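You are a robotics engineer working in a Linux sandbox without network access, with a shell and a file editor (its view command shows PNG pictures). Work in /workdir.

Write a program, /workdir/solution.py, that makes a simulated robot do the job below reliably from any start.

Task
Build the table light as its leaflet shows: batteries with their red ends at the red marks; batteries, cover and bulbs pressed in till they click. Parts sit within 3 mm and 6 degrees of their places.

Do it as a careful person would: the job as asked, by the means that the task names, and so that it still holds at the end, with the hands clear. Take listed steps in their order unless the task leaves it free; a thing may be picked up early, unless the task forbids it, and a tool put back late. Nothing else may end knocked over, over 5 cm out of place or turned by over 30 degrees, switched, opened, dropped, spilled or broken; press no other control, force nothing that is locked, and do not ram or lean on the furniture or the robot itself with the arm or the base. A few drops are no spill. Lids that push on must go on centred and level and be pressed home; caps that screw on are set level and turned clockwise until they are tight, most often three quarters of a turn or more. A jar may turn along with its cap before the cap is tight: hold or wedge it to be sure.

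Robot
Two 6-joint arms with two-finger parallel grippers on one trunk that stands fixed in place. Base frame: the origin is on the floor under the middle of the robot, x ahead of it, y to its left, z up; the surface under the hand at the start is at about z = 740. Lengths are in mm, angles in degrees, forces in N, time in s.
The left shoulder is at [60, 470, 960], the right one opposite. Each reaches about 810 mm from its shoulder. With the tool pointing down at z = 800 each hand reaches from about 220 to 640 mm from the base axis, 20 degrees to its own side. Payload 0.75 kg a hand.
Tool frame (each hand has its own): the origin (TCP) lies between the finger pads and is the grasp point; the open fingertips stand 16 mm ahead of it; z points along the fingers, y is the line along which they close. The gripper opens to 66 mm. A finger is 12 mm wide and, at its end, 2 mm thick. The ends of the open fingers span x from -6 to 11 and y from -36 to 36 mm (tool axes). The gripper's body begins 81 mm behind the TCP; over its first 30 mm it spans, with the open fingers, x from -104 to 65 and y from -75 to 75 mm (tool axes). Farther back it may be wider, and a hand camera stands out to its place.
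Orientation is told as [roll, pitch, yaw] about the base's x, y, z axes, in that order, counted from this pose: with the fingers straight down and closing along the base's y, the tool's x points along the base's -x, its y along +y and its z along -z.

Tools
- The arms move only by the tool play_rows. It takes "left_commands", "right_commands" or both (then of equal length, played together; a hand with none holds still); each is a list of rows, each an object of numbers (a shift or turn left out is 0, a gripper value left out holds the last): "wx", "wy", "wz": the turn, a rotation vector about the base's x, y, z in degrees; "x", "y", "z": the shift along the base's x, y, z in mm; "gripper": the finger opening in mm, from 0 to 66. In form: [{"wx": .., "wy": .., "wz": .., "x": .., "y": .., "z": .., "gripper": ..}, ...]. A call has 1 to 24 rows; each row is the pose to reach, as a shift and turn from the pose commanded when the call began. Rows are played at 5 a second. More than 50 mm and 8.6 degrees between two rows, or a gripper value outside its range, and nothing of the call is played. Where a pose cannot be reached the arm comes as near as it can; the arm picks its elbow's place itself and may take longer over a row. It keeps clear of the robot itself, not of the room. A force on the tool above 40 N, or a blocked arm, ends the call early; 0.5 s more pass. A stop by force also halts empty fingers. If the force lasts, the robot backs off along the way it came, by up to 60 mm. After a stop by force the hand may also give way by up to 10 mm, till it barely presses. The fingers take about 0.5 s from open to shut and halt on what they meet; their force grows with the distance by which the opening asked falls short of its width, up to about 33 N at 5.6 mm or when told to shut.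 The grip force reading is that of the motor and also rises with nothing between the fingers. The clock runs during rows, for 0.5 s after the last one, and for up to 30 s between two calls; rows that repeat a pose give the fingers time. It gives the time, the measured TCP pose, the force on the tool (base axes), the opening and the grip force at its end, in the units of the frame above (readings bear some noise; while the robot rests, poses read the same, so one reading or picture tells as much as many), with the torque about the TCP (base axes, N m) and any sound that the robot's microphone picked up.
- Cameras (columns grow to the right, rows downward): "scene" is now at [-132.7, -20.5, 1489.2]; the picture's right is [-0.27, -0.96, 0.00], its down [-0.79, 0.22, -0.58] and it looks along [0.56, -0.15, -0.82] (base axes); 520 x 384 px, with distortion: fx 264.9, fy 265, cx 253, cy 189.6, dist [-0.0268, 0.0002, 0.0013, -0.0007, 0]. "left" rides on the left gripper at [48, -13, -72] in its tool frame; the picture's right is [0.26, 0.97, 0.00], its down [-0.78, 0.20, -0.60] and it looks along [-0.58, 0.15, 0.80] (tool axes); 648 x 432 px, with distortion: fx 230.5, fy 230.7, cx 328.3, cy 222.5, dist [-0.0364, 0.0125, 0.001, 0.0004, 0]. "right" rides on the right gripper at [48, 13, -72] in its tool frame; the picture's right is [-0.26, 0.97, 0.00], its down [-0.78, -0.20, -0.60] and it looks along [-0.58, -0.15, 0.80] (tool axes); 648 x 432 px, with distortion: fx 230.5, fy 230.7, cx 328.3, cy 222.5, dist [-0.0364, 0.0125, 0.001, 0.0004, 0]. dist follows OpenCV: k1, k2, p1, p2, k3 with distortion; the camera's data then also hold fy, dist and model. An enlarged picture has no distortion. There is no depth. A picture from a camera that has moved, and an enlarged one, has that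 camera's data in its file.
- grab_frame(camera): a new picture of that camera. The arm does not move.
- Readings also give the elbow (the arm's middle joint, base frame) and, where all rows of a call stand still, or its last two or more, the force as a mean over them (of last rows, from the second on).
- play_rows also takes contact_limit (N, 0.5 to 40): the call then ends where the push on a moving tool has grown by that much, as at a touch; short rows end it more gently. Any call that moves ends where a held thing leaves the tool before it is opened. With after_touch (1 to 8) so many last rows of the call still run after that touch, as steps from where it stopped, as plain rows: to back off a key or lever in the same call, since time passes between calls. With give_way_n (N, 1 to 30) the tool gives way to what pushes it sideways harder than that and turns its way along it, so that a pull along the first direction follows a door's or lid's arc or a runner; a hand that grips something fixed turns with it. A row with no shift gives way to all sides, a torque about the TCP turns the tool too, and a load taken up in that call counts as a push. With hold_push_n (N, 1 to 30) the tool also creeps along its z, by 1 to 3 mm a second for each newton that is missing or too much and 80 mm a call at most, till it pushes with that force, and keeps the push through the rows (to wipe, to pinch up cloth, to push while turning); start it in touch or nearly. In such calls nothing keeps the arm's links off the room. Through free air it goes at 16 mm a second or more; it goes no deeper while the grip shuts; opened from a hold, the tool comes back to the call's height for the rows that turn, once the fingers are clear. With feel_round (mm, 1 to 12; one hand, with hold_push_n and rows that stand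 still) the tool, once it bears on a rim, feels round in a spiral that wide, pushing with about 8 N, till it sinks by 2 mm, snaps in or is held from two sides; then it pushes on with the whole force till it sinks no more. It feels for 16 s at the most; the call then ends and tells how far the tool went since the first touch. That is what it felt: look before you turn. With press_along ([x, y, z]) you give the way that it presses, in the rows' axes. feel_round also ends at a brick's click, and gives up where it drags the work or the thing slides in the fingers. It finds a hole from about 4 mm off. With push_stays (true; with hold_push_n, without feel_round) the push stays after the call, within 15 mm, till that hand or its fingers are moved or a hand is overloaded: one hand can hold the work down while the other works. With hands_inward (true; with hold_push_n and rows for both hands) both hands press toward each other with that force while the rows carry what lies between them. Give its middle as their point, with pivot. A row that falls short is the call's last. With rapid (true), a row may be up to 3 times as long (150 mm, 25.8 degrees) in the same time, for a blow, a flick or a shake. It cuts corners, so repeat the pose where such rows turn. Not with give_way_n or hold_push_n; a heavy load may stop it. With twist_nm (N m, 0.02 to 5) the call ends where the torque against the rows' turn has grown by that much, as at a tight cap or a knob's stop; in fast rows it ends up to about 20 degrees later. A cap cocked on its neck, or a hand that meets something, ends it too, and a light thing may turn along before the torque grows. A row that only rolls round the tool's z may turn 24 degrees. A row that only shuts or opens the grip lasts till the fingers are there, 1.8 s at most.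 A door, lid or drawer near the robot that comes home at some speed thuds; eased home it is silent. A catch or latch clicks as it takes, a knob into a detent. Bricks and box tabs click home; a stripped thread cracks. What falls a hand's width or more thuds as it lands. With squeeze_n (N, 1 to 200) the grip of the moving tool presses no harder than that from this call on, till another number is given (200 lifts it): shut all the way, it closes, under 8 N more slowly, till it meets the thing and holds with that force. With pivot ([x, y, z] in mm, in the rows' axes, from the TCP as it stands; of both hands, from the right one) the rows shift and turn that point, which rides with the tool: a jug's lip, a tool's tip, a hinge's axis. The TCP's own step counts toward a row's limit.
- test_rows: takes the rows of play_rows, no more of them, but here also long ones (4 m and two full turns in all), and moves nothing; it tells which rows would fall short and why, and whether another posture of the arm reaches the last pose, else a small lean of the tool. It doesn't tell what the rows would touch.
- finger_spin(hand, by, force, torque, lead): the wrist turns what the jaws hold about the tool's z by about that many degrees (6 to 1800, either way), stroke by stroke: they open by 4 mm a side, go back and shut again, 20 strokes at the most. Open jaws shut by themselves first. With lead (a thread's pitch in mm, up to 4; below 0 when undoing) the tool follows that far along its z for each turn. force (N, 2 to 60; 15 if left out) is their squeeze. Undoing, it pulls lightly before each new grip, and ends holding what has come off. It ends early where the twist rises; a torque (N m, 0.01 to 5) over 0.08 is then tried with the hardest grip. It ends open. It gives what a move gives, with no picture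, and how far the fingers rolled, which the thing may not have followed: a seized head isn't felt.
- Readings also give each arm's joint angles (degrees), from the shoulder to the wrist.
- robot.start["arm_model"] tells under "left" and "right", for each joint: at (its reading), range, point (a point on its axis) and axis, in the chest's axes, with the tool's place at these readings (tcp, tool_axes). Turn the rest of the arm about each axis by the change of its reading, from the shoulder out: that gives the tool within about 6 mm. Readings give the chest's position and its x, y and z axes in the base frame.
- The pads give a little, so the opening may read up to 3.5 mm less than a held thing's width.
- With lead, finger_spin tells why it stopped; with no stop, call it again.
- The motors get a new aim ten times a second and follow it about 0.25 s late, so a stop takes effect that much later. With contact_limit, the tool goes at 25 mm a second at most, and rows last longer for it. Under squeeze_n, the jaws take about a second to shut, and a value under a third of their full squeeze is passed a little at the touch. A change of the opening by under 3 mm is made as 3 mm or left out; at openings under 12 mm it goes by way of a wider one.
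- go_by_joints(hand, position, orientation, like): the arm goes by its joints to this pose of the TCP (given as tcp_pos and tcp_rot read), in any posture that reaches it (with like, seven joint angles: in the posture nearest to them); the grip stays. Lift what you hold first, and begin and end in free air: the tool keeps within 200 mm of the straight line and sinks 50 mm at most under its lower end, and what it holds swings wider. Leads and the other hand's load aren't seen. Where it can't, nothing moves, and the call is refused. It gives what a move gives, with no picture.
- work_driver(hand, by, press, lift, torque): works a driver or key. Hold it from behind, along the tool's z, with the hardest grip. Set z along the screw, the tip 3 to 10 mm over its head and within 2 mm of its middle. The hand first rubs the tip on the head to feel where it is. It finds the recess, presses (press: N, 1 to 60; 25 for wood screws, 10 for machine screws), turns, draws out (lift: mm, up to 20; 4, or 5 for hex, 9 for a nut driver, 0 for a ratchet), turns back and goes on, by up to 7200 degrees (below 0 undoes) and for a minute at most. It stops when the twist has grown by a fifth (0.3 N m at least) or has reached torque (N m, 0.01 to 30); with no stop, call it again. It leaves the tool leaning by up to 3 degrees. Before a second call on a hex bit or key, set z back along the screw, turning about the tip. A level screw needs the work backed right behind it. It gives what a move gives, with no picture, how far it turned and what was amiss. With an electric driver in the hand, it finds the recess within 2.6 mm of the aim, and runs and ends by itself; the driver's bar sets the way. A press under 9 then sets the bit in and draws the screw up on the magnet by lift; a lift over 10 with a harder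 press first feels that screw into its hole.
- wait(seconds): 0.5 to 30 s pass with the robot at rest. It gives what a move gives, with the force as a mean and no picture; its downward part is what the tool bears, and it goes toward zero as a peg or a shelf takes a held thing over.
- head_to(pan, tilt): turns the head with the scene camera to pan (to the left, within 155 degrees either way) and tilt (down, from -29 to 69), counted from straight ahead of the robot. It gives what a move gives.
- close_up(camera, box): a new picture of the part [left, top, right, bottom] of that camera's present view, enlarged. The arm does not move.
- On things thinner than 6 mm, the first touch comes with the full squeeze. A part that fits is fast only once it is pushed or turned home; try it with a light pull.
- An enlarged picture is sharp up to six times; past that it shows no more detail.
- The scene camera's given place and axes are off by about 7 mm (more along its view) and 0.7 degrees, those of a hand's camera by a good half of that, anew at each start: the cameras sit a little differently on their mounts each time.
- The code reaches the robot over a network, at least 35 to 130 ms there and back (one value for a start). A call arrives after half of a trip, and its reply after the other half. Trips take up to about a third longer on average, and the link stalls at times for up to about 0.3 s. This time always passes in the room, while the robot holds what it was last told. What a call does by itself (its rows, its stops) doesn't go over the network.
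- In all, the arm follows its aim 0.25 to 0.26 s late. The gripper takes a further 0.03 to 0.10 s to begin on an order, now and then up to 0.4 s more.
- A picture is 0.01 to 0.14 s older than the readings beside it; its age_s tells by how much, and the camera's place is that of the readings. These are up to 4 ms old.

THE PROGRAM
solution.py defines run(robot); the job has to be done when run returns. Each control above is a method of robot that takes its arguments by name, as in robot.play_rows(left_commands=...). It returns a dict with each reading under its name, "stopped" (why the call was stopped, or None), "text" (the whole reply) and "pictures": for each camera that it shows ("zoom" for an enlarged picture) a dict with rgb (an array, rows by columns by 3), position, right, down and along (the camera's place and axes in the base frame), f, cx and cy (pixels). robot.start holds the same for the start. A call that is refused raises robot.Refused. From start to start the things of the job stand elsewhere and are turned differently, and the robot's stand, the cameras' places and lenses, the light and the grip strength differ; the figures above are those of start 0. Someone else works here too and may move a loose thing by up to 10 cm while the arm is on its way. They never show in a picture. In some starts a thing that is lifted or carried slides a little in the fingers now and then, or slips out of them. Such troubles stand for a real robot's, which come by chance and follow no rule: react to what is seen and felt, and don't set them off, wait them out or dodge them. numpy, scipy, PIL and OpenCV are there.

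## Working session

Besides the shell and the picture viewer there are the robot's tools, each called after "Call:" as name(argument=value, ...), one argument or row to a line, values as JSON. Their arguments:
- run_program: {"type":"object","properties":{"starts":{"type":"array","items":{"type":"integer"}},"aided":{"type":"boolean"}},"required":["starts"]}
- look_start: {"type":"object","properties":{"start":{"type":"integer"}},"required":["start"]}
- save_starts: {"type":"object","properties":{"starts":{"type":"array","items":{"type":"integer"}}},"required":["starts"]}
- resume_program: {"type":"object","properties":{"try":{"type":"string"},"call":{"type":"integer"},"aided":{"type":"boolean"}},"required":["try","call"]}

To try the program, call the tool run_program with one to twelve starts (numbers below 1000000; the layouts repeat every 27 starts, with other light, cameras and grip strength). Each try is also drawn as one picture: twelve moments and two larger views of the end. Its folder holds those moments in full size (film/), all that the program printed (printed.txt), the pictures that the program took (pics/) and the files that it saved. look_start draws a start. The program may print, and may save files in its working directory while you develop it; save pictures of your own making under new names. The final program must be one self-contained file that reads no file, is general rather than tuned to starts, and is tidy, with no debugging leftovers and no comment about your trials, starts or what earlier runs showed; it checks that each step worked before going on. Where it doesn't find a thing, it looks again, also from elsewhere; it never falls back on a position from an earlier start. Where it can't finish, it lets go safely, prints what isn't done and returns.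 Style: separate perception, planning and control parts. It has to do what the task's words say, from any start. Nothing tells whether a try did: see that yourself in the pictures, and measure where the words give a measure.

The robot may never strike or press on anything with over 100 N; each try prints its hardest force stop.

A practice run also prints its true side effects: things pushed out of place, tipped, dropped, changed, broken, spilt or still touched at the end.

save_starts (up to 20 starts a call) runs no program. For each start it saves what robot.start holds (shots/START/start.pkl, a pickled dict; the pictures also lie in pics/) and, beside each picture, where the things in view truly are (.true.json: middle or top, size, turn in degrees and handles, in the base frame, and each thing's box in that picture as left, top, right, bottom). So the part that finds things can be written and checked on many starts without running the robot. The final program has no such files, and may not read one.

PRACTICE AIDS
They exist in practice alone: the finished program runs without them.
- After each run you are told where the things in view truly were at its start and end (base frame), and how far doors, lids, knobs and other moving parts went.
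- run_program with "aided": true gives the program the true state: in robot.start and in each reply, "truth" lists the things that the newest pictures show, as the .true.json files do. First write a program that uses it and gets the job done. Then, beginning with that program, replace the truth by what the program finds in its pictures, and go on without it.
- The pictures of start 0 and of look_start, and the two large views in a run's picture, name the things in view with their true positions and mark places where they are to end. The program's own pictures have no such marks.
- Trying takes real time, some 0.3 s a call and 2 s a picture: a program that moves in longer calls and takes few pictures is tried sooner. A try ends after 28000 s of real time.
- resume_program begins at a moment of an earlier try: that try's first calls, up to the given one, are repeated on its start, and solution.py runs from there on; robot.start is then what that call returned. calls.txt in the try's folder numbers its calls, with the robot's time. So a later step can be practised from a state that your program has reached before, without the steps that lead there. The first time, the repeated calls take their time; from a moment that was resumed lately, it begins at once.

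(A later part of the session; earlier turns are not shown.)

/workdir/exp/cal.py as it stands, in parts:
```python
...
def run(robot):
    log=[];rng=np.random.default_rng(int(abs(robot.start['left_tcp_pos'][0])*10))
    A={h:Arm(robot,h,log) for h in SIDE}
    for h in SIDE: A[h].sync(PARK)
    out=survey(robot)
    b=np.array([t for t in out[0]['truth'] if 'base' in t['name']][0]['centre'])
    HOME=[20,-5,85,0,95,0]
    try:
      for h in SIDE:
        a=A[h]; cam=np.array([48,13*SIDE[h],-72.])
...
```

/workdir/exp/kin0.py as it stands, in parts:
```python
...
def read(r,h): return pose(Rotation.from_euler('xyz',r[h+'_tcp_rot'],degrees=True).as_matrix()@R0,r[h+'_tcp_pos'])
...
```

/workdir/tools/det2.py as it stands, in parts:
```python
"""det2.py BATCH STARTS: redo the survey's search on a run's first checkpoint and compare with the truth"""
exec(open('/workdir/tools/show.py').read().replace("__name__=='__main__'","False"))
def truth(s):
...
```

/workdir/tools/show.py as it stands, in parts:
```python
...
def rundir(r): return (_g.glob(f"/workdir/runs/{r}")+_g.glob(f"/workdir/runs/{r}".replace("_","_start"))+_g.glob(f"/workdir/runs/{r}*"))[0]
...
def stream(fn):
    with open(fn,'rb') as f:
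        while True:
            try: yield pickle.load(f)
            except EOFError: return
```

```bash
cd /workdir; cat src/m_control.py; sed -n 1,140p src/k_plan.py
```

```text
# ======================================================================================
# Control, part 1: moving a soft arm
# ======================================================================================

# A joint rests short of its aim, by LAG_UP after it went up and by LAG_DOWN after it went down.
LAG_UP = np.array([0.25, -0.35, -0.05, 0.25, 0.2, 0.4])
LAG_DOWN = np.array([-0.3, -1.6, -1.2, -0.2, -0.2, -0.35])
STIFFNESS = np.array([3.5, 3.8, 4.5, 1.0, 2.2, 0.5])  # N m for a degree
PLAY = LAG_UP - LAG_DOWN
AIM_JITTER = 0.3  # mm by which the motors' aim is off anew with each shift
RANDOM = np.random.default_rng(0)


class Trouble(Exception):
    """A step did not go as planned."""


def insist(action):
    """Does something that one stop must not leave undone."""
    try:
        action()
    except Trouble:
        action()


class Backlash:
    """Many guesses at how far each joint's aim may lead or trail it before the joint moves."""

    def __init__(self, lag, slack, count=400):
        scatter = RANDOM.normal(size=(3, count, 6))
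        self.width = PLAY * np.exp(0.25 * scatter[0])
        self.lead = lag + self.width * np.clip((1 - slack) / 2 + 0.2 * scatter[1], 0, 1) + 0.06 * scatter[2]

    def follows(self, lag, count=None):
        """How far the joints move, by each of so many guesses, when their aim is lag ahead."""
        return lag - np.clip(lag, self.lead[:count] - self.width[:count], self.lead[:count])

    def learn(self, lag, moved, jitter):
        """Keeps the guesses that explain how the joints moved."""
        self.lead += 0.02 * RANDOM.standard_t(3, size=self.lead.shape)
        self.width *= np.exp(0.02 * RANDOM.normal(size=self.lead.shape))
        errors = self.follows(lag + jitter * RANDOM.normal(size=(8, *self.lead.shape))) - moved
        for j, weight in enumerate(((1 + (errors / 0.07) ** 2) ** -3).sum(axis=0).T):
            kept = RANDOM.choice(len(weight), len(weight), p=weight / weight.sum())
            self.lead[:, j], self.width[:, j] = self.lead[kept, j], self.width[kept, j]


class Arm:
    """One arm: what it reads, what it is told, and where that truly puts the tool."""

    def __init__(self, robot, hand, calibration):
        self.robot, self.hand, self.calibration = robot, hand, calibration
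        self.take(robot.start)
        self.lens = robot.start["pictures"][hand]
        self.said_mount = inv(forward(hand, self.q)) @ said_pose(self.lens)
        self.aim, self.slack, self.opening = self.q.copy(), np.zeros(6), FULL_OPENING
        self.clicked, self.load, self.backlash = False, None, None
        self.misses, self.astray = [], False  # tool poses at which work failed; whether the aim is in doubt

    def take(self, reply):
        self.reply, self.q = reply, read_posture(reply, self.hand)
        self.width, self.squeeze = reply[self.hand + "_width"], reply[self.hand + "_finger_force"]
        self.force = np.array(reply[self.hand + "_ft_force"], float)

    @property
    def offsets(self):
        return self.calibration.offsets(self.hand)

    @property
    def mount(self):
        return self.said_mount @ self.calibration.mount_error(self.hand)

    @property
    def tool(self):
        return self.tool_at(self.q)

    def tool_at(self, q):
        return forward(self.hand, q + self.offsets)

    def posture_for(self, T):
        return inverse(self.hand, T) - self.offsets

    def view_from(self, T):
        """A stand-in for the view that the open hand's camera would have with the tool at T."""
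        return View(self.lens["rgb"], 1.1 * self.lens["f"], (self.lens["cx"], self.lens["cy"]), T @ self.mount,
                    finger_blinds(self.mount, FULL_OPENING))

    def reset_to(self, q):
        """Goes to a posture by the robot's own way, which leaves no doubt about the aim."""
        T = forward(self.hand, q)
        turn = Rotation.from_matrix(T[:3, :3] @ TOOL_DOWN).as_euler("xyz", degrees=True)
        before = self.q
        self.call("go_by_joints", hand=self.hand, position=T[:3, 3].tolist(), orientation=turn.tolist(),
                  like=np.insert(q, 2, 0.0).tolist())
        self.aim, self.slack, self.astray = np.array(q, float), np.clip(self.q - before, -1, 1), False

    def call(self, control, **arguments):
        """Has the robot move. Raises Trouble if it refuses, is stopped or falls short."""
        try:
            self.take(getattr(self.robot, control)(**arguments))
        except self.robot.Refused as refusal:
            raise Trouble(f"the {self.hand} arm refused: {refusal}") from None
        heard = str(self.reply.get("heard"))
        self.clicked = "snap" in heard or "click" in heard or self.clicked and "pop" not in heard
        note('heard', what=self.reply['heard']) if 'heard' in self.reply else None  #D
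        fault = self.reply["stopped"] or next((key for key in self.reply if "out of reach" in key), None)
        if fault:
            self.aim, self.slack, self.astray = self.q.copy(), np.zeros(6), True
            raise Trouble(f"the {self.hand} arm stopped: {fault}")

    def play(self, aims, opening=None, **options):
        """Plays one row for each aim."""
        self.opening = self.opening if opening is None else float(np.clip(opening, 0, FULL_OPENING))
        for first in range(0, len(aims), 24):
            part, origin = aims[first:first + 24], forward(self.hand, self.aim)
            rows = [dict(zip(("x", "y", "z", "wx", "wy", "wz"), twist_between(origin, T).tolist()))
                    for T in forward(self.hand, np.array(part))]
            if opening is not None:
                rows = [dict(row, gripper=self.opening) for row in rows]
            self.call("play_rows", **{self.hand + "_commands": rows}, **options)
            for aim in part:
                self.slack = np.clip(self.slack + 2 * (aim - self.aim) / PLAY, -1, 1)
                self.aim = np.array(aim)

    def follow(self, postures, opening=None, speed=44.0, rest=0):
        """Moves through the postures at up to speed mm a row, aiming ahead by the joints' lag."""
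        slack, aims, at = self.slack, [], self.q
        for goal in postures:
            for q in in_steps(self.hand, [at, goal], speed, 7.0 * speed / 44)[1:]:
                slack = np.clip(slack + 3 * (q - at) / PLAY, -1, 1)
                aims.append(q + LAG_DOWN + (slack + 1) / 2 * PLAY)
                at = q
            aims.append(aims[-1])
        aims = in_steps(self.hand, [self.aim, *aims[:-1]], *((140, 24) if speed > 50 else (49, 8.4)))[1:]
        self.play([*aims, *[aims[-1]] * rest], opening, **({"rapid": True} if speed > 50 else {}))

    @property
    def sag(self):
        """How far the aim is off the joints in free air, apart from their play."""
        return self.aim - self.q - self.slack * PLAY / 2

    def glide(self, T, step=10.0, sag=None, **options):
        """Moves the tool straight to T, at step mm a row, aiming as far off as the joints now sag."""
        twist, sag = twist_between(self.tool, T), self.sag if sag is None else sag
        count = int(max(np.linalg.norm(twist[:3]) / step, np.linalg.norm(twist[3:]) / 5)) + 1
        slack, at, aims = self.slack, self.q, []
        for k in range(1, count + 1):
            q = self.posture_for(twist_pose(twist * k / count, self.tool[:3, 3]) @ self.tool)
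            slack = np.clip(slack + (q - at) / 0.08, -1, 1)
            aims.append(q + sag + slack * PLAY / 2)
            at = q
        self.play([*in_steps(self.hand, [self.aim, *aims], 49, 8.4)[1:], aims[-1]], **options)
        self.backlash = Backlash(self.aim - self.q, self.slack)

    def creep(self, point, goal):
        """Shifts the aim once, so that a point of the tool is likely to come nearest to the goal.
        A shift without a turn is what the arm makes most surely."""
        origin, centre = forward(self.hand, self.aim), apply(self.tool, point)
        moves = jacobian(self.hand, self.q + self.offsets, centre)[:3]
        turns = np.linalg.inv(jacobian(self.hand, self.aim, origin[:3, 3]))[:, :3]
        jitter = AIM_JITTER * RANDOM.normal(size=(24, 3)) @ turns.T
        miss = shift = goal - centre
        for scatter in (5, 2, 0.6, 0.2):
            shifts = np.vstack([shift, shift + scatter * RANDOM.normal(size=(150, 3))])
            lag = (self.aim - self.q + shifts @ turns.T)[:, None]
            made = self.backlash.follows(lag + jitter, len(jitter))
            onward = self.backlash.follows(lag - made - 3 * turns[:, 2], len(jitter))
            cost = (miss - made @ moves.T) ** 2 @ (1, 1, 0.12) + (onward @ moves.T + 3 * UP) ** 2 @ (0.3, 0.3, 0.02)
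            shift = shifts[(cost.mean(axis=1) + 0.0005 * (shifts ** 2).sum(axis=1)).argmin()]
        count, before = int(np.linalg.norm(shift) / 8) + 1, self.q
        self.play([inverse(self.hand, shifted(origin, shift * k / count)) for k in [*range(1, count + 1), count]])
        self.backlash.learn(self.aim - before, self.q - before, AIM_JITTER * np.linalg.norm(turns, axis=1))
        note('~creep', hand=self.hand, miss=miss, shift=shift, left=goal - apply(self.tool, point), dq=self.q - before, lag=self.aim - self.q)  #D

    def close_in(self, point, goal, tolerance, up=UP):
        """Lowers a point of the tool to the goal in ever smaller steps, till it is within the
        tolerance of it sideways or is held up. Gives how far it stays above."""
        free, over = self.force @ up, np.inf
        for k in range(9):
            off, before = apply(self.tool, point) - goal, over
            over, aside = off @ up, np.linalg.norm(np.cross(off, up))
            held_up = self.force @ up - free > (6 if k > 1 else 11) and before - over < 1.5
            if over < 1.3 and aside < tolerance * (1 + k / 8) or held_up or k > 5 and over > 4:
                break
            self.creep(point, goal + max(0.45 * over - 1, over - 12, 0) * up)
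        note('close', k=k, off=apply(self.tool, point) - goal)  #D
        return (apply(self.tool, point) - goal) @ up

    def come_down(self, point, goal, tolerance, up=UP):
        """Closes in on the goal, and then overcomes what friction still keeps the tool above it.
        Gives how far it stays above."""
        free = self.force @ up
        over = self.close_in(point, goal, tolerance, up)
        for _ in range(3):
            if 2 < over < 8 and self.force @ up - free < 5:
                self.play([self.lowered(self.aim, over)] * 2)
                over = (apply(self.tool, point) - goal) @ up
        return over

    def lowered(self, aim, by):
        return aim + self.posture_for(shifted(self.tool, -by * UP)) - self.q

    def press(self, aim, point, newtons, stir=0.0):
        """Presses straight down at a point of the tool, from the aim at which it just touches.
        The aim then goes round in a spiral, up to stir mm wide."""
        J = jacobian(self.hand, self.q + self.offsets, apply(self.tool, point))
        aims = list(np.linspace(self.aim, aim - newtons * np.degrees(J[2]) / 1000 / STIFFNESS, 4)[1:])
        widths = stir * np.array([0.4, 0.5, 0.6, 0.7, 0.8, 0.9, 1, 1, 1, 1, 1, 1, 0.5, 0] if stir else [0])
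        shifts = widths[:, None] * about(2, 60 * np.arange(len(widths)))[:, 0]
        self.play(aims + list(inverse(self.hand, shifted(forward(self.hand, aims[-1]), shifts))))

    def relax(self, sag):
        """Takes the load off the tool and leaves it where it is."""
        insist(lambda: self.play(np.linspace(self.aim, self.q + sag, 4)[1:]))
        self.slack = np.zeros(6)

    def set_opening(self, opening, **options):
        insist(lambda: self.play([self.aim] * 3, opening, **options))


# ======================================================================================
# Planning, part 2: how to hold a part, and with which arm to move it
# ======================================================================================

HOVER = 45.0
PICK_GAPS = {6.0: 0.0, 3.0: 0.4, 1.5: 1.4}  # room beside each pad, and what it costs
PUT_GAPS = {7.0: 0.0, 3.0: 0.3}
# A cover that lies too far off is gripped askew: by these leans and turns, with this room beside the pads.
SKEWS, SKEW_GAPS = [(6, 8), (12, 16), (18, 16), (24, 20)], {6.0: 1.0, 12.0: 1.2}
RELAY_COST = 2.5
FULL_SQUEEZE = 200.0


class Grip:
    """A way to hold a part: the tool's pose T in its frame, and the width between the pads."""

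    def __init__(self, T, width, squeeze, cost):
        self.T, self.width, self.squeeze, self.cost = T, width, squeeze, cost


def grips_across(width, spot, depth, squeeze, costs):
    """Grips along the part's y, one for each tilt; at a tilt above 0 the camera is low. The pads
    meet the spot depth mm ahead of the TCP, a thin part that lies with their lower corner."""
    grips = []
    for tilt, cost in costs.items():
        R = about(1, -tilt) @ TOOL_DOWN
        corner = 2.6 * np.sign(tilt) * np.cos(np.radians(tilt)) * (abs(tilt) > 35 and width < 20)
        grips.append(Grip(pose(R, spot - R @ (PAD_X - corner, 0, depth)), width, squeeze, cost))
    return grips


def grips_endwise(length, depth, squeeze, cost):
    turns = [np.array([[0, 0, 1], [side, 0, 0], [0, side, 0]]) for side in (-1, 1)]
    return [Grip(pose(R, length / 2 * UP - R @ (PAD_X, 0, depth)), length, squeeze, cost) for R in turns]


def either_way(costs, extra=0.0):
    return {side * tilt: cost + extra * (side < 0) for tilt, cost in costs.items() for side in (1, -1)}


def grips_for(thing):
    if thing.name == "stem":
        dish = thing.shape.length - 16.5
        return (grips_across(39.0, dish * UP, 8.0, FULL_SQUEEZE, {
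                    5: 0.4, 15: 0.1, 25: 0, 35: 0.1, 43: 0.3, 50: 0.4, 57: 0.5, 65: 0.8, 75: 1.1, 90: 1.2,
                    -15: 1.0, -55: 1.2, -65: 1.2, -75: 1.3, -90: 1.3})
                + grips_across(14.8, (PEG + dish) / 2 * UP, 10.0, FULL_SQUEEZE,
                               either_way({75: 1.3, 90: 1.2, 105: 1.2, 120: 1.3, 135: 1.5})))
    if thing.name == "bulb":
        return (grips_across(15.0, 24.5 * UP, 11.2, FULL_SQUEEZE, {
                    10: 0, 30: 0, 45: 0.2, 55: 0, 62: 0.05, 70: 0.2, 80: 0.5, 90: 0.9, -45: 0.7, -60: 0.6,
                    -70: 0.7, -80: 0.9, -90: 0.9, **either_way({105: 1, 120: 1, 135: 1.2})})
                + grips_across(13.4, 12.0 * UP, 11.6, 15, either_way({70: 1.6, 90: 1.5, 110: 1.6}))
                + grips_endwise(BULB.length, 12.5, 12, 1.0))
    if thing.name == "battery":
        return (grips_across(14.0, 24.5 * UP, 11.2, FULL_SQUEEZE,
                             either_way({90 + lean: (lean / 45) ** 2 for lean in range(-50, 51, 10)}))
                + [grip for z in (9.0, 40.0) for grip in grips_across(14.0, z * UP, 11.2, FULL_SQUEEZE, either_way({90: 1.2}))]
                + grips_endwise(BATTERY_WITH_NUB, 12.0, 20, 0.5))
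    if thing.name == "cover":
        return grips_across(29.0, 13 * UP, 9.0, FULL_SQUEEZE, {tilt: (tilt / 45) ** 2 for tilt in range(-45, 46, 9)})
    if thing.name == "base":
        width, height = (29.0, 41) if thing.shape is COVERED_BASE else (21.9, 37)
        return [grip for x in (0, -49, 49) for grip in grips_across(
            width, np.array([x, HOLDER_Y, height]), 13.0, FULL_SQUEEZE,
            {tilt: (tilt / 60) ** 2 + abs(x) / 40 for tilt in range(-50, 51, 10)})]
    return grips_across(37.5, 28 * UP, 9.0, 12, {
        0: 0.1, 10: 0, 20: 0, 30: 0.15, 40: 0.4, 50: 0.9, 65: 1.2, 80: 1.6, -12: 0.4, -25: 0.7, -40: 0.85, -55: 1.2})


def spins(shape, step):
    """The turns about its z that leave a part looking the same."""
    return pose(about(2, np.arange(0, 360, step if isinstance(shape, Turned) else 180)))


def skewed(lean, turn):
    """The poses, in a cover's frame, that are off by these angles and still let a grip square it."""
    skews = [twist_pose(np.array([0, 0, lean / 6, side * lean, 0, way * turn]), 13 * UP)
             for side in (-1, 1) for way in (-1, 0, 1)]
    return (np.array(skews)[:, None] @ spins(COVER, 180)).reshape(-1, 4, 4)


def levelled(shape, T):
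    """The pose of a part that looks as it does at T, with its y level if it is round."""
    if not isinstance(shape, Turned):
        return T
    return on_axis(T[:3, 3], T[:3, 2]) @ pose(about(2, np.degrees(np.arctan2(T[1, 2], T[0, 2]))))


def lying(shape):
    """The pose in which a round part lies on the plane z = 0, its middle over the origin."""
    z, r = np.array([spot for profile, _ in shape.pieces for spot in profile], float).T
    rise = np.radians(np.arange(0, 25, 0.25))[:, None]
    heights = (r * np.cos(rise) - (z - shape.length / 2) * np.sin(rise)).max(axis=1)
    axis = np.array([np.cos(rise[heights.argmin(), 0]), 0, np.sin(rise[heights.argmin(), 0])])
    return on_axis(heights.min() * UP - shape.length / 2 * axis, axis)


def strain(q):
    """What it costs to work in a posture: near its limits an arm is hard to set finely."""
    room = np.minimum(q - JOINT_LOW, JOINT_HIGH - q)
    cost = np.exp(-np.maximum(room, 0) / 7).sum(axis=-1) + 0.25 * (q[..., 3] / 90) ** 2
    return np.where(room.min(axis=-1) > 2, cost, np.inf)


def way_in(T):
    """The way up from tool poses that keeps a part midway between the fingers."""
    across = T[..., :3, 1]
    return unit(UP - across * across[..., 2:])


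def pose_costs(arm, tools, openings, things=None, hover=HOVER, leeway=0.0):
    """What it costs to come down to each tool pose from hover mm above. The room counts only
    where things are given, and is taken as larger by the leeway."""
    costs = np.full(tools.shape[:-2], np.inf)
    level = (np.abs(tools[..., 2, 1]) < 0.55) & (tools[..., 2, 2] < 0.05)
    tools, openings = tools[level], np.broadcast_to(openings, level.shape)[level]
    low, high = (arm.posture_for(shifted(tools, height * way_in(tools))) for height in (0, hover))
    cost = 2 * tools[:, 2, 1] ** 2 + (strain(low) + strain(high)) / 2
    cost[np.abs(high - low).max(axis=1) > 14 + hover / 4] = np.inf
    for miss in arm.misses:
        cost += np.exp(-(((tools - miss)[:, :3] / (0.5, 0.5, 0.5, 25)) ** 2).sum(axis=(1, 2)))
    for share in (0, 0.1, 0.28, 0.6, 1) if things else ():
        left = np.flatnonzero(np.isfinite(cost))
        if len(left):
            room = arm_gaps(arm, low[left] + share * (high - low)[left], openings[left], things)
            if share == 0.1:  # off the ground, what room there is lies beside the fingers
                cost[left] += 2 * np.exp(-np.maximum(room.min(axis=1) + leeway, 0))
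            else:
                cost[left] += crowding(room + leeway, things) / (1 + 6 * share)
    costs[level] = cost
    return costs


class Reach:
    """For each grip of a part at the pose T: an arm's best tool pose there, the opening, and the
    cost. Gaps tell what each room beside the pads costs; turns, how a grip may be turned on the part."""
```

```bash
cd /workdir; cat src/c_things.py; sed -n 650,740p runs/033_start37/log.txt | cut -c1-220
```

```text
# ======================================================================================
# The kit, as measured on the things themselves (mm, each in its own frame)
# ======================================================================================

TABLE_Z = 740.0
MAT_TOP = 8.0
MAT_TINT = (-0.9, -0.1, 1.0)
WOOD_TINT = (0.9, 0.1, -1.0)

BOARD_TOP = 30.0
HOLES = [np.array([50.0 * i, 28.0, BOARD_TOP]) for i in range(-2, 3)]
HOLDER_Y = -27.0
BAYS = [np.array([x, HOLDER_Y, 39.4]) for x in (-28.45, 28.45)]
BATTERY_WITH_NUB = 50.2
RED_MARKS = [np.array([x, HOLDER_Y, 42.0]) for x in (-1.5, 55.4)]
PEG = 18.0
PIN = 8.0
KIT_STEMS = (60.0, 60.0, 80.0, 80.0, 100.0)
DISH_BELOW_TOP = 15.0
RACK_HOLES = [np.array([x, y, 27.0]) for x, y in
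              ((-115, -72), (-115, 0), (-115, 72), (-50, -36), (-50, 36))]
SMALL_RACK_HOLES = [np.array([30.0, 44.0 * i, 17.0]) for i in range(-2, 3)]


def base_shape(covered):
    boxes = [((-125, 125), (-55, 55), (0, BOARD_TOP), ANY, 6, False)]
    marks = [circle_edges(hole, 9.2, BRASS, 24) for hole in HOLES]
    marks += [circle_edges(hole - 0.1 * UP, 6.3, DARK, 24) for hole in HOLES]
    if covered:
        bounds = COVER.bounds[0] + [[0], [HOLDER_Y], [BOARD_TOP]]
        return Blocks(boxes + [(*bounds, DARK, 2.5, True)], marks)
    across = (HOLDER_Y - 10.65, HOLDER_Y + 10.65)
    cheeks = [(xs, across, (32.4, 38.9)) for xs in ((-56, -41.8), (-15.3, 15.3), (41.8, 56))]
    walls = [(xs, across, (32.4, 41.5)) for xs in ((-56.85, -53.9), (-3, 3), (53.9, 56.85))]
    boxes += [((-60, 60), (HOLDER_Y - 11, HOLDER_Y + 11), (BOARD_TOP, 32.4), DARK, 2.5, True)]
    boxes += [(*bounds, DARK, 2.5, False) for bounds in cheeks + walls]
    marks += [outline_edges((x - 1.5, x + 1.5), (y - 7.1, y + 7.1), z, TINT["red"], 2)
              for x, y, z in RED_MARKS]
    return Blocks(boxes, marks)


def tray_shape():
    """The mat that carries the two racks and the battery cradles."""
    boxes = [((-170, 170), (-125, 125), (0, MAT_TOP), MAT_TINT, 8, False),
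             ((-140, -25), (-105, 105), (MAT_TOP, 27), WOOD_TINT, 6, True),
             ((15, 45), (-105, 105), (MAT_TOP, 17), WOOD_TINT, 6, True)]
    marks = [circle_edges(hole, 6.6, DARK, 16) for hole in RACK_HOLES]
    marks += [circle_edges(hole, 3.6, DARK, 14) for hole in SMALL_RACK_HOLES]
    cradles = [((88, 112), (y - 2.5, y + 2.5), (MAT_TOP, 19)) for y in (-66, -34, 34, 66)]
    return Blocks(boxes, marks, cradles)


def stem_shape(length):
    top = length
    return Turned([([(0, 4.3), (1.8, 5.8), (PEG, 5.8)], BRASS),
                   ([(PEG, 7.4), (top - 18, 7.4)], BRASS),
                   ([(top - 18, 19.5), (top - 15, 19.5)], ANY),
                   ([(top - 15, 15.4), (top - 10.9, 15.4), (top - 8.1, 13.2)], DARK),
                   ([(top - 8.1, 7.0), (top, 7.0)], DARK)],
                  [(top - 0.1, 3.8, DARK, (1, 0))], step=1.8)


def shade_shape(colour):
    return Turned([([(0, 18.75), (40, 18.75)], TINT[colour])], [(39.9, 15.9, DARK, (1, 0))], step=2.2,
                  solids=[Tube(40, 18.75, 15.9)])


COVER = Blocks([((-63.5, 63.5), (-14.5, 14.5), (0, 21.2), DARK, 2.0, True)])
BASE = base_shape(covered=False)
COVERED_BASE = base_shape(covered=True)
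TRAY = tray_shape()
MAT = Blocks([((-170, 170), (-125, 125), (0, MAT_TOP), MAT_TINT, 8, False)])
LEAFLET = Blocks([((0, 3), (-214, 214), (0, 303), MAT_TINT, 10, True)])
LEAFLET_LEAN = pose(rot((0, 30, 0)))
STEMS = {length: stem_shape(length) for length in sorted(set(KIT_STEMS))}
SHADES = {colour: shade_shape(colour) for colour in TINT}
BULB = Turned([([(0, 1.9), (1.5, 3.0), (PIN, 3.0)], ANY),
               ([(PIN, 6.35), (17.2, 6.35)], DARK),
               ([(17.2, 6.0), (21.1, 7.52), (28.1, 7.52), (34, 5.55), (37.9, 2.55), (39.1, 0.4)], ANY)],
              step=1.0)
BATTERY = Turned([([(0, 7.0), (35.55, 7.0)], TINT["blue"]), ([(35.55, 7.0), (48.75, 7.0)], TINT["red"])],
                 [(35.55, 7.0, (0.8, 0.0, -0.8), (0, -1))], step=1.2)
```

```bash
cd /workdir; awk '$1>=700 && $1<=745' runs/033_start37/log.txt | cut -c1-220; ls runs/033_start37/dbg | awk -F_ '$1>=690 && $1<=745'; cat tools/show.py | head -70
```

```text
701 c605 794s enter N=3.00 miss=[-1.6 2.3 4.3 0.3 -0.8 -0.5] f=[4.0 -3.6 0.8] click=0
702 c606 796s press N=2.74 miss=[-1.3 2.3 4.3 0.2 -0.9 -0.5] f=[0.2 -0.8 2.3] click=0 w=12.40
703 c607 797s press N=6.17 miss=[-1.7 1.9 3.7 -0.1 -0.9 -0.6] f=[-4.2 1.8 7.4] click=0 w=12.40
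704 c608 798s press N=9.04 miss=[-1.6 1.8 3.5 -0.2 -0.8 -0.5] f=[1.6 -1.5 9.1] click=0 w=12.40
706 c610 799s held share=0.92 n=12 d=[-0.3 -0.0 -0.2 0.0 -1.2 -0.0] w=12.40
707 c610 799s guide share=0.82 n=136 d=[-1.3 1.3 0.7 -1.4 -1.9 0.0]
708 c610 799s seated off=[-0.1 -0.1 3.6 0.1 0.7 -0.0] home=False f=[1.9 -0.3 0.9] slid=0.00 lowest=3.74
710 c613 803s loose share=0.86 n=108 like=0.82
711 c613 803s topfrom d=[1.1 -0.0 -2.3] point=[10.6 0.0 10.0] turn=[-4.0 0.6 -0.0] z=[-0.1 -0.9 -0.3]
714 c616 806s close k=2 off=[-0.7 -0.3 0.6]
715 c617 808s top N=8.00 off=[-0.4 -0.8 -2.0] f=[-0.7 0.4 9.3] click=0 w=7.00
716 c618 810s top N=20.00 off=[2.0 1.0 -3.2] f=[-2.0 3.1 23.4] click=0 w=7.30
717 c619 811s top N=29.00 off=[4.5 2.9 -3.8] f=[-1.3 2.4 30.4] click=0 w=7.60
718 c620 812s heard what=thud
723 c627 820s close k=4 off=[-0.5 -0.2 -1.7]
727 c630 823s close k=3 off=[-0.4 0.1 0.5]
728 c631 825s grip miss=[-0.5 -0.0 0.2 -1.5 -1.8 1.0] width=12.40 f=[2.3 -0.2 2.6] ff=14.00
730 c632 825s held share=0.88 n=8 d=[0.5 0.0 0.1 -0.0 1.7 0.0] w=12.40
731 c632 825s guide share=0.89 n=129 d=[-0.1 -1.2 0.7 0.2 -1.2 0.0]
732 c632 825s retaken off=[0.2 3.1 0.8 2.6 -0.3 0.1] pressed=True
733 c633 827s TROUBLE why=bulb: no click here, so it is tried elsewhere
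734 c634 831s STOP why=stopped in row 7 (left hand): the held thing left the tool; the commanded pose is now the measured one text=time: 831.0
735 c634 831s TROUBLE why=the left arm stopped: stopped in row 7 (left hand): the held thing left the tool; the commanded pose is now the measured one
738 c639 839s tour hand=right q=[43 30 44 24 108 54] ok=[]
739 c639 839s loose share=0.74 n=61 like=0.41
740 c650 842s base share=0.68 place=[361.5 -65.2 -3.9]
741 c650 842s check name=stem share=0.07 n=123
744 c652 853s tour hand=right q=[35 26 72 20.0 71 83] ok=[]
745 c652 853s loose share=0.32 n=142 like=0.11
0706_held.pkl
0707_guide.pkl
0710_loose.pkl
0730_held.pkl
0731_guide.pkl
0738_tour.pkl
0739_loose.pkl
0740_base.pkl
0744_tour.pkl
0745_loose.pkl
"""show.py RUN n1 n2 ...: overlays of noted views -> v/a.png"""
exec(open('/workdir/tools/lib.py').read())
def unpack(fn):
    class U(pickle.Unpickler):
        def persistent_load(s,k): return None if k.startswith('_N') else eval(k,globals())
    return U(open(fn,'rb')).load()
def rundir(r): return (_g.glob(f"/workdir/runs/{r}")+_g.glob(f"/workdir/runs/{r}".replace("_","_start"))+_g.glob(f"/workdir/runs/{r}*"))[0]
def noted(r,n): return unpack(_g.glob(f'{rundir(r)}/dbg/{int(n):04d}_*.pkl')[0])
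if __name__=='__main__':
    ims=[]; r=sys.argv[1]; W=int(os.environ.get('W',500))
    for n in sys.argv[2:]:
        if '_' in n: r=n; continue
        D=noted(r,n); v=D['view']; v.rgb=np.clip((v.rgb/255.)**.75*265,0,255).astype(np.uint8)
        im=draw(v,[] if os.environ.get('RAW') else [visible_edges(v,t.shape,t.T,[o for o in D['others'] if o.name!=t.name or t.name=='stem' and np.linalg.norm(o.centre-t.centre)>15]) for t in D['things']],W/v.size[0]); cv2.putText(im,n,(3,14),0,.5,(0,0,255),1); ims.append(im)
    sheet(ims,min(len(ims),max(1,1500//W)))
def stream(fn):
    with open(fn,'rb') as f:
        while True:
            try: yield pickle.load(f)
            except EOFError: return
```

```bash
cd /workdir; RAW=1 W=375 python3 tools/show.py 033_37 706 710 730 738 739 740 744 745; python3 - <<'E'
exec(open('/workdir/tools/show.py').read().replace("__name__=='__main__'","False"))
for n,c,a,r in stream(rundir('033_37')+'/dbg/calls.pkl'):
    if 600<=n<=652 and r.get('truth'):
        print(n,c,[(t['name'],t.get('middle') or t.get('top'),t.get('turn')) for t in r['truth'] if ('stem' in t['name'] or 'bulb' in t['name'] or 'base' in t['name'])])
    if 617<=n<=622 or 632<=n<=635: print(n,c,r.get('heard'),r['left_tcp_pos'],r['left_ft_force'],r['left_width'],r['stopped'])
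E
```

```text
600 play_rows [('table light base', None, None), ('short stem', None, None), ('medium stem', None, None), ('tall stem', None, None), ('medium stem', None, None), ('short stem', None, None), ('push-in bulb', None, None), ('push-in bulb', None, None), ('push-in bulb', None, None), ('push-in bulb', None, None), ('push-in bulb', None, None)]
601 play_rows [('table light base', None, None), ('short stem', None, None), ('medium stem', None, None), ('tall stem', None, None), ('medium stem', None, None), ('short stem', None, None), ('push-in bulb', None, None), ('push-in bulb', None, None), ('push-in bulb', None, None), ('push-in bulb', None, None), ('push-in bulb', None, None)]
602 play_rows [('table light base', None, None), ('short stem', None, None), ('medium stem', None, None), ('tall stem', None, None), ('medium stem', None, None), ('short stem', None, None), ('push-in bulb', None, None), ('push-in bulb', None, None), ('push-in bulb', None, None), ('push-in bulb', None, None), ('push-in bulb', None, None)]
603 play_rows [('table light base', None, None), ('short stem', None, None), ('medium stem', None, None), ('tall stem', None, None), ('medium stem', None, None), ('short stem', None, None), ('push-in bulb', None, None), ('push-in bulb', None, None), ('push-in bulb', None, None), ('push-in bulb', None, None), ('push-in bulb', None, None)]
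604 play_rows [('table light base', None, None), ('short stem', None, None), ('medium stem', None, None), ('tall stem', None, None), ('medium stem', None, None), ('short stem', None, None), ('push-in bulb', None, None), ('push-in bulb', None, None), ('push-in bulb', None, None), ('push-in bulb', None, None), ('push-in bulb', None, None)]
605 play_rows [('table light base', None, None), ('short stem', None, None), ('medium stem', None, None), ('tall stem', None, None), ('medium stem', None, None), ('short stem', None, None), ('push-in bulb', None, None), ('push-in bulb', None, None), ('push-in bulb', None, None), ('push-in bulb', None, None), ('push-in bulb', None, None)]
606 play_rows [('table light base', None, None), ('short stem', None, None), ('medium stem', None, None), ('tall stem', None, None), ('medium stem', None, None), ('short stem', None, None), ('push-in bulb', None, None), ('push-in bulb', None, None), ('push-in bulb', None, None), ('push-in bulb', None, None), ('push-in bulb', None, None)]
607 play_rows [('table light base', None, None), ('short stem', None, None), ('medium stem', None, None), ('tall stem', None, None), ('medium stem', None, None), ('short stem', None, None), ('push-in bulb', None, None), ('push-in bulb', None, None), ('push-in bulb', None, None), ('push-in bulb', None, None), ('push-in bulb', None, None)]
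608 play_rows [('table light base', None, None), ('short stem', None, None), ('medium stem', None, None), ('tall stem', None, None), ('medium stem', None, None), ('short stem', None, None), ('push-in bulb', None, None), ('push-in bulb', None, None), ('push-in bulb', None, None), ('push-in bulb', None, None), ('push-in bulb', None, None)]
609 play_rows [('table light base', None, None), ('short stem', None, None), ('medium stem', None, None), ('tall stem', None, None), ('medium stem', None, None), ('short stem', None, None), ('push-in bulb', None, None), ('push-in bulb', None, None), ('push-in bulb', None, None), ('push-in bulb', None, None), ('push-in bulb', None, None)]
610 close_up [('table light base', None, None), ('short stem', None, None), ('medium stem', None, None), ('tall stem', None, None), ('medium stem', None, None), ('short stem', None, None), ('push-in bulb', None, None), ('push-in bulb', None, None), ('push-in bulb', None, None), ('push-in bulb', None, None), ('push-in bulb', None, None)]
611 play_rows [('table light base', None, None), ('short stem', None, None), ('medium stem', None, None), ('tall stem', None, None), ('medium stem', None, None), ('short stem', None, None), ('push-in bulb', None, None), ('push-in bulb', None, None), ('push-in bulb', None, None), ('push-in bulb', None, None), ('push-in bulb', None, None)]
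612 play_rows [('table light base', None, None), ('short stem', None, None), ('medium stem', None, None), ('tall stem', None, None), ('medium stem', None, None), ('short stem', None, None), ('push-in bulb', None, None), ('push-in bulb', None, None), ('push-in bulb', None, None), ('push-in bulb', None, None), ('push-in bulb', None, None)]
613 close_up [('table light base', None, None), ('short stem', None, None), ('medium stem', None, None), ('tall stem', None, None), ('medium stem', None, None), ('short stem', None, None), ('push-in bulb', None, None), ('push-in bulb', None, None), ('push-in bulb', None, None), ('push-in bulb', None, None), ('push-in bulb', None, None)]
614 play_rows [('table light base', None, None), ('short stem', None, None), ('medium stem', None, None), ('tall stem', None, None), ('medium stem', None, None), ('short stem', None, None), ('push-in bulb', None, None), ('push-in bulb', None, None), ('push-in bulb', None, None), ('push-in bulb', None, None), ('push-in bulb', None, None)]
615 play_rows [('table light base', None, None), ('short stem', None, None), ('medium stem', None, None), ('tall stem', None, None), ('medium stem', None, None), ('short stem', None, None), ('push-in bulb', None, None), ('push-in bulb', None, None), ('push-in bulb', None, None), ('push-in bulb', None, None), ('push-in bulb', None, None)]
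616 play_rows [('table light base', None, None), ('short stem', None, None), ('medium stem', None, None), ('tall stem', None, None), ('medium stem', None, None), ('short stem', None, None), ('push-in bulb', None, None), ('push-in bulb', None, None), ('push-in bulb', None, None), ('push-in bulb', None, None), ('push-in bulb', None, None)]
617 play_rows [('table light base', None, None), ('short stem', None, None), ('medium stem', None, None), ('tall stem', None, None), ('medium stem', None, None), ('short stem', None, None), ('push-in bulb', None, None), ('push-in bulb', None, None), ('push-in bulb', None, None), ('push-in bulb', None, None), ('push-in bulb', None, None)]
617 play_rows None [446.2, -44.3, 842.9] [-0.7, 0.4, 9.3] 7.0 None
618 play_rows [('table light base', None, None), ('short stem', None, None), ('medium stem', None, None), ('tall stem', None, None), ('medium stem', None, None), ('short stem', None, None), ('push-in bulb', None, None), ('push-in bulb', None, None), ('push-in bulb', None, None), ('push-in bulb', None, None), ('push-in bulb', None, None)]
618 play_rows None [448.6, -42.6, 841.7] [-2.0, 3.1, 23.4] 7.3 None
619 play_rows [('table light base', None, None), ('short stem', None, None), ('medium stem', None, None), ('tall stem', None, None), ('medium stem', None, None), ('short stem', None, None), ('push-in bulb', None, None), ('push-in bulb', None, None), ('push-in bulb', None, None), ('push-in bulb', None, None), ('push-in bulb', None, None)]
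619 play_rows None [451.1, -40.8, 841.1] [-1.3, 2.4, 30.4] 7.6 None
620 play_rows [('table light base', None, None), ('short stem', None, None), ('medium stem', None, None), ('tall stem', None, None), ('medium stem', None, None), ('short stem', None, None), ('push-in bulb', None, None), ('push-in bulb', None, None), ('push-in bulb', None, None), ('push-in bulb', None, None), ('push-in bulb', None, None)]
620 play_rows thud [445.2, -38.8, 825.2] [0.3, -0.4, -3.1] 7.0 None
621 play_rows [('table light base', None, None), ('short stem', None, None), ('medium stem', None, None), ('tall stem', None, None), ('medium stem', None, None), ('short stem', None, None), ('push-in bulb', None, None), ('push-in bulb', None, None), ('push-in bulb', None, None), ('push-in bulb', None, None), ('push-in bulb', None, None)]
621 play_rows None [446.2, -39.4, 827.9] [0.6, -0.9, -4.0] 14.0 None
622 play_rows [('table light base', None, None), ('short stem', None, None), ('medium stem', None, None), ('tall stem', None, None), ('medium stem', None, None), ('short stem', None, None), ('push-in bulb', None, None), ('push-in bulb', None, None), ('push-in bulb', None, None), ('push-in bulb', None, None), ('push-in bulb', None, None)]
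622 play_rows None [444.8, -38.2, 829.2] [6.9, -4.9, -4.8] 14.0 None
623 play_rows [('table light base', None, None), ('short stem', None, None), ('medium stem', None, None), ('tall stem', None, None), ('medium stem', None, None), ('short stem', None, None), ('push-in bulb', None, None), ('push-in bulb', None, None), ('push-in bulb', None, None), ('push-in bulb', None, None), ('push-in bulb', None, None)]
624 play_rows [('table light base', None, None), ('short stem', None, None), ('medium stem', None, None), ('tall stem', None, None), ('medium stem', None, None), ('short stem', None, None), ('push-in bulb', None, None), ('push-in bulb', None, None), ('push-in bulb', None, None), ('push-in bulb', None, None), ('push-in bulb', None, None)]
625 play_rows [('table light base', None, None), ('short stem', None, None), ('medium stem', None, None), ('tall stem', None, None), ('medium stem', None, None), ('short stem', None, None), ('push-in bulb', None, None), ('push-in bulb', None, None), ('push-in bulb', None, None), ('push-in bulb', None, None), ('push-in bulb', None, None)]
626 play_rows [('table light base', None, None), ('short stem', None, None), ('medium stem', None, None), ('tall stem', None, None), ('medium stem', None, None), ('short stem', None, None), ('push-in bulb', None, None), ('push-in bulb', None, None), ('push-in bulb', None, None), ('push-in bulb', None, None), ('push-in bulb', None, None)]
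627 play_rows [('table light base', None, None), ('short stem', None, None), ('medium stem', None, None), ('tall stem', None, None), ('medium stem', None, None), ('short stem', None, None), ('push-in bulb', None, None), ('push-in bulb', None, None), ('push-in bulb', None, None), ('push-in bulb', None, None), ('push-in bulb', None, None)]
628 play_rows [('table light base', None, None), ('short stem', None, None), ('medium stem', None, None), ('tall stem', None, None), ('medium stem', None, None), ('short stem', None, None), ('push-in bulb', None, None), ('push-in bulb', None, None), ('push-in bulb', None, None), ('push-in bulb', None, None), ('push-in bulb', None, None)]
629 play_rows [('table light base', None, None), ('short stem', None, None), ('medium stem', None, None), ('tall stem', None, None), ('medium stem', None, None), ('short stem', None, None), ('push-in bulb', None, None), ('push-in bulb', None, None), ('push-in bulb', None, None), ('push-in bulb', None, None), ('push-in bulb', None, None)]
630 play_rows [('table light base', None, None), ('short stem', None, None), ('medium stem', None, None), ('tall stem', None, None), ('medium stem', None, None), ('short stem', None, None), ('push-in bulb', None, None), ('push-in bulb', None, None), ('push-in bulb', None, None), ('push-in bulb', None, None), ('push-in bulb', None, None)]
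631 play_rows [('table light base', None, None), ('short stem', None, None), ('medium stem', None, None), ('tall stem', None, None), ('medium stem', None, None), ('short stem', None, None), ('push-in bulb', None, None), ('push-in bulb', None, None), ('push-in bulb', None, None), ('push-in bulb', None, None), ('push-in bulb', None, None)]
632 close_up [('table light base', None, None), ('short stem', None, None), ('medium stem', None, None), ('tall stem', None, None), ('medium stem', None, None), ('short stem', None, None), ('push-in bulb', None, None), ('push-in bulb', None, None), ('push-in bulb', None, None), ('push-in bulb', None, None), ('push-in bulb', None, None)]Traceback (most recent call last):
  File "<stdin>", line 5, in <module>
KeyError: 'left_tcp_pos'
```

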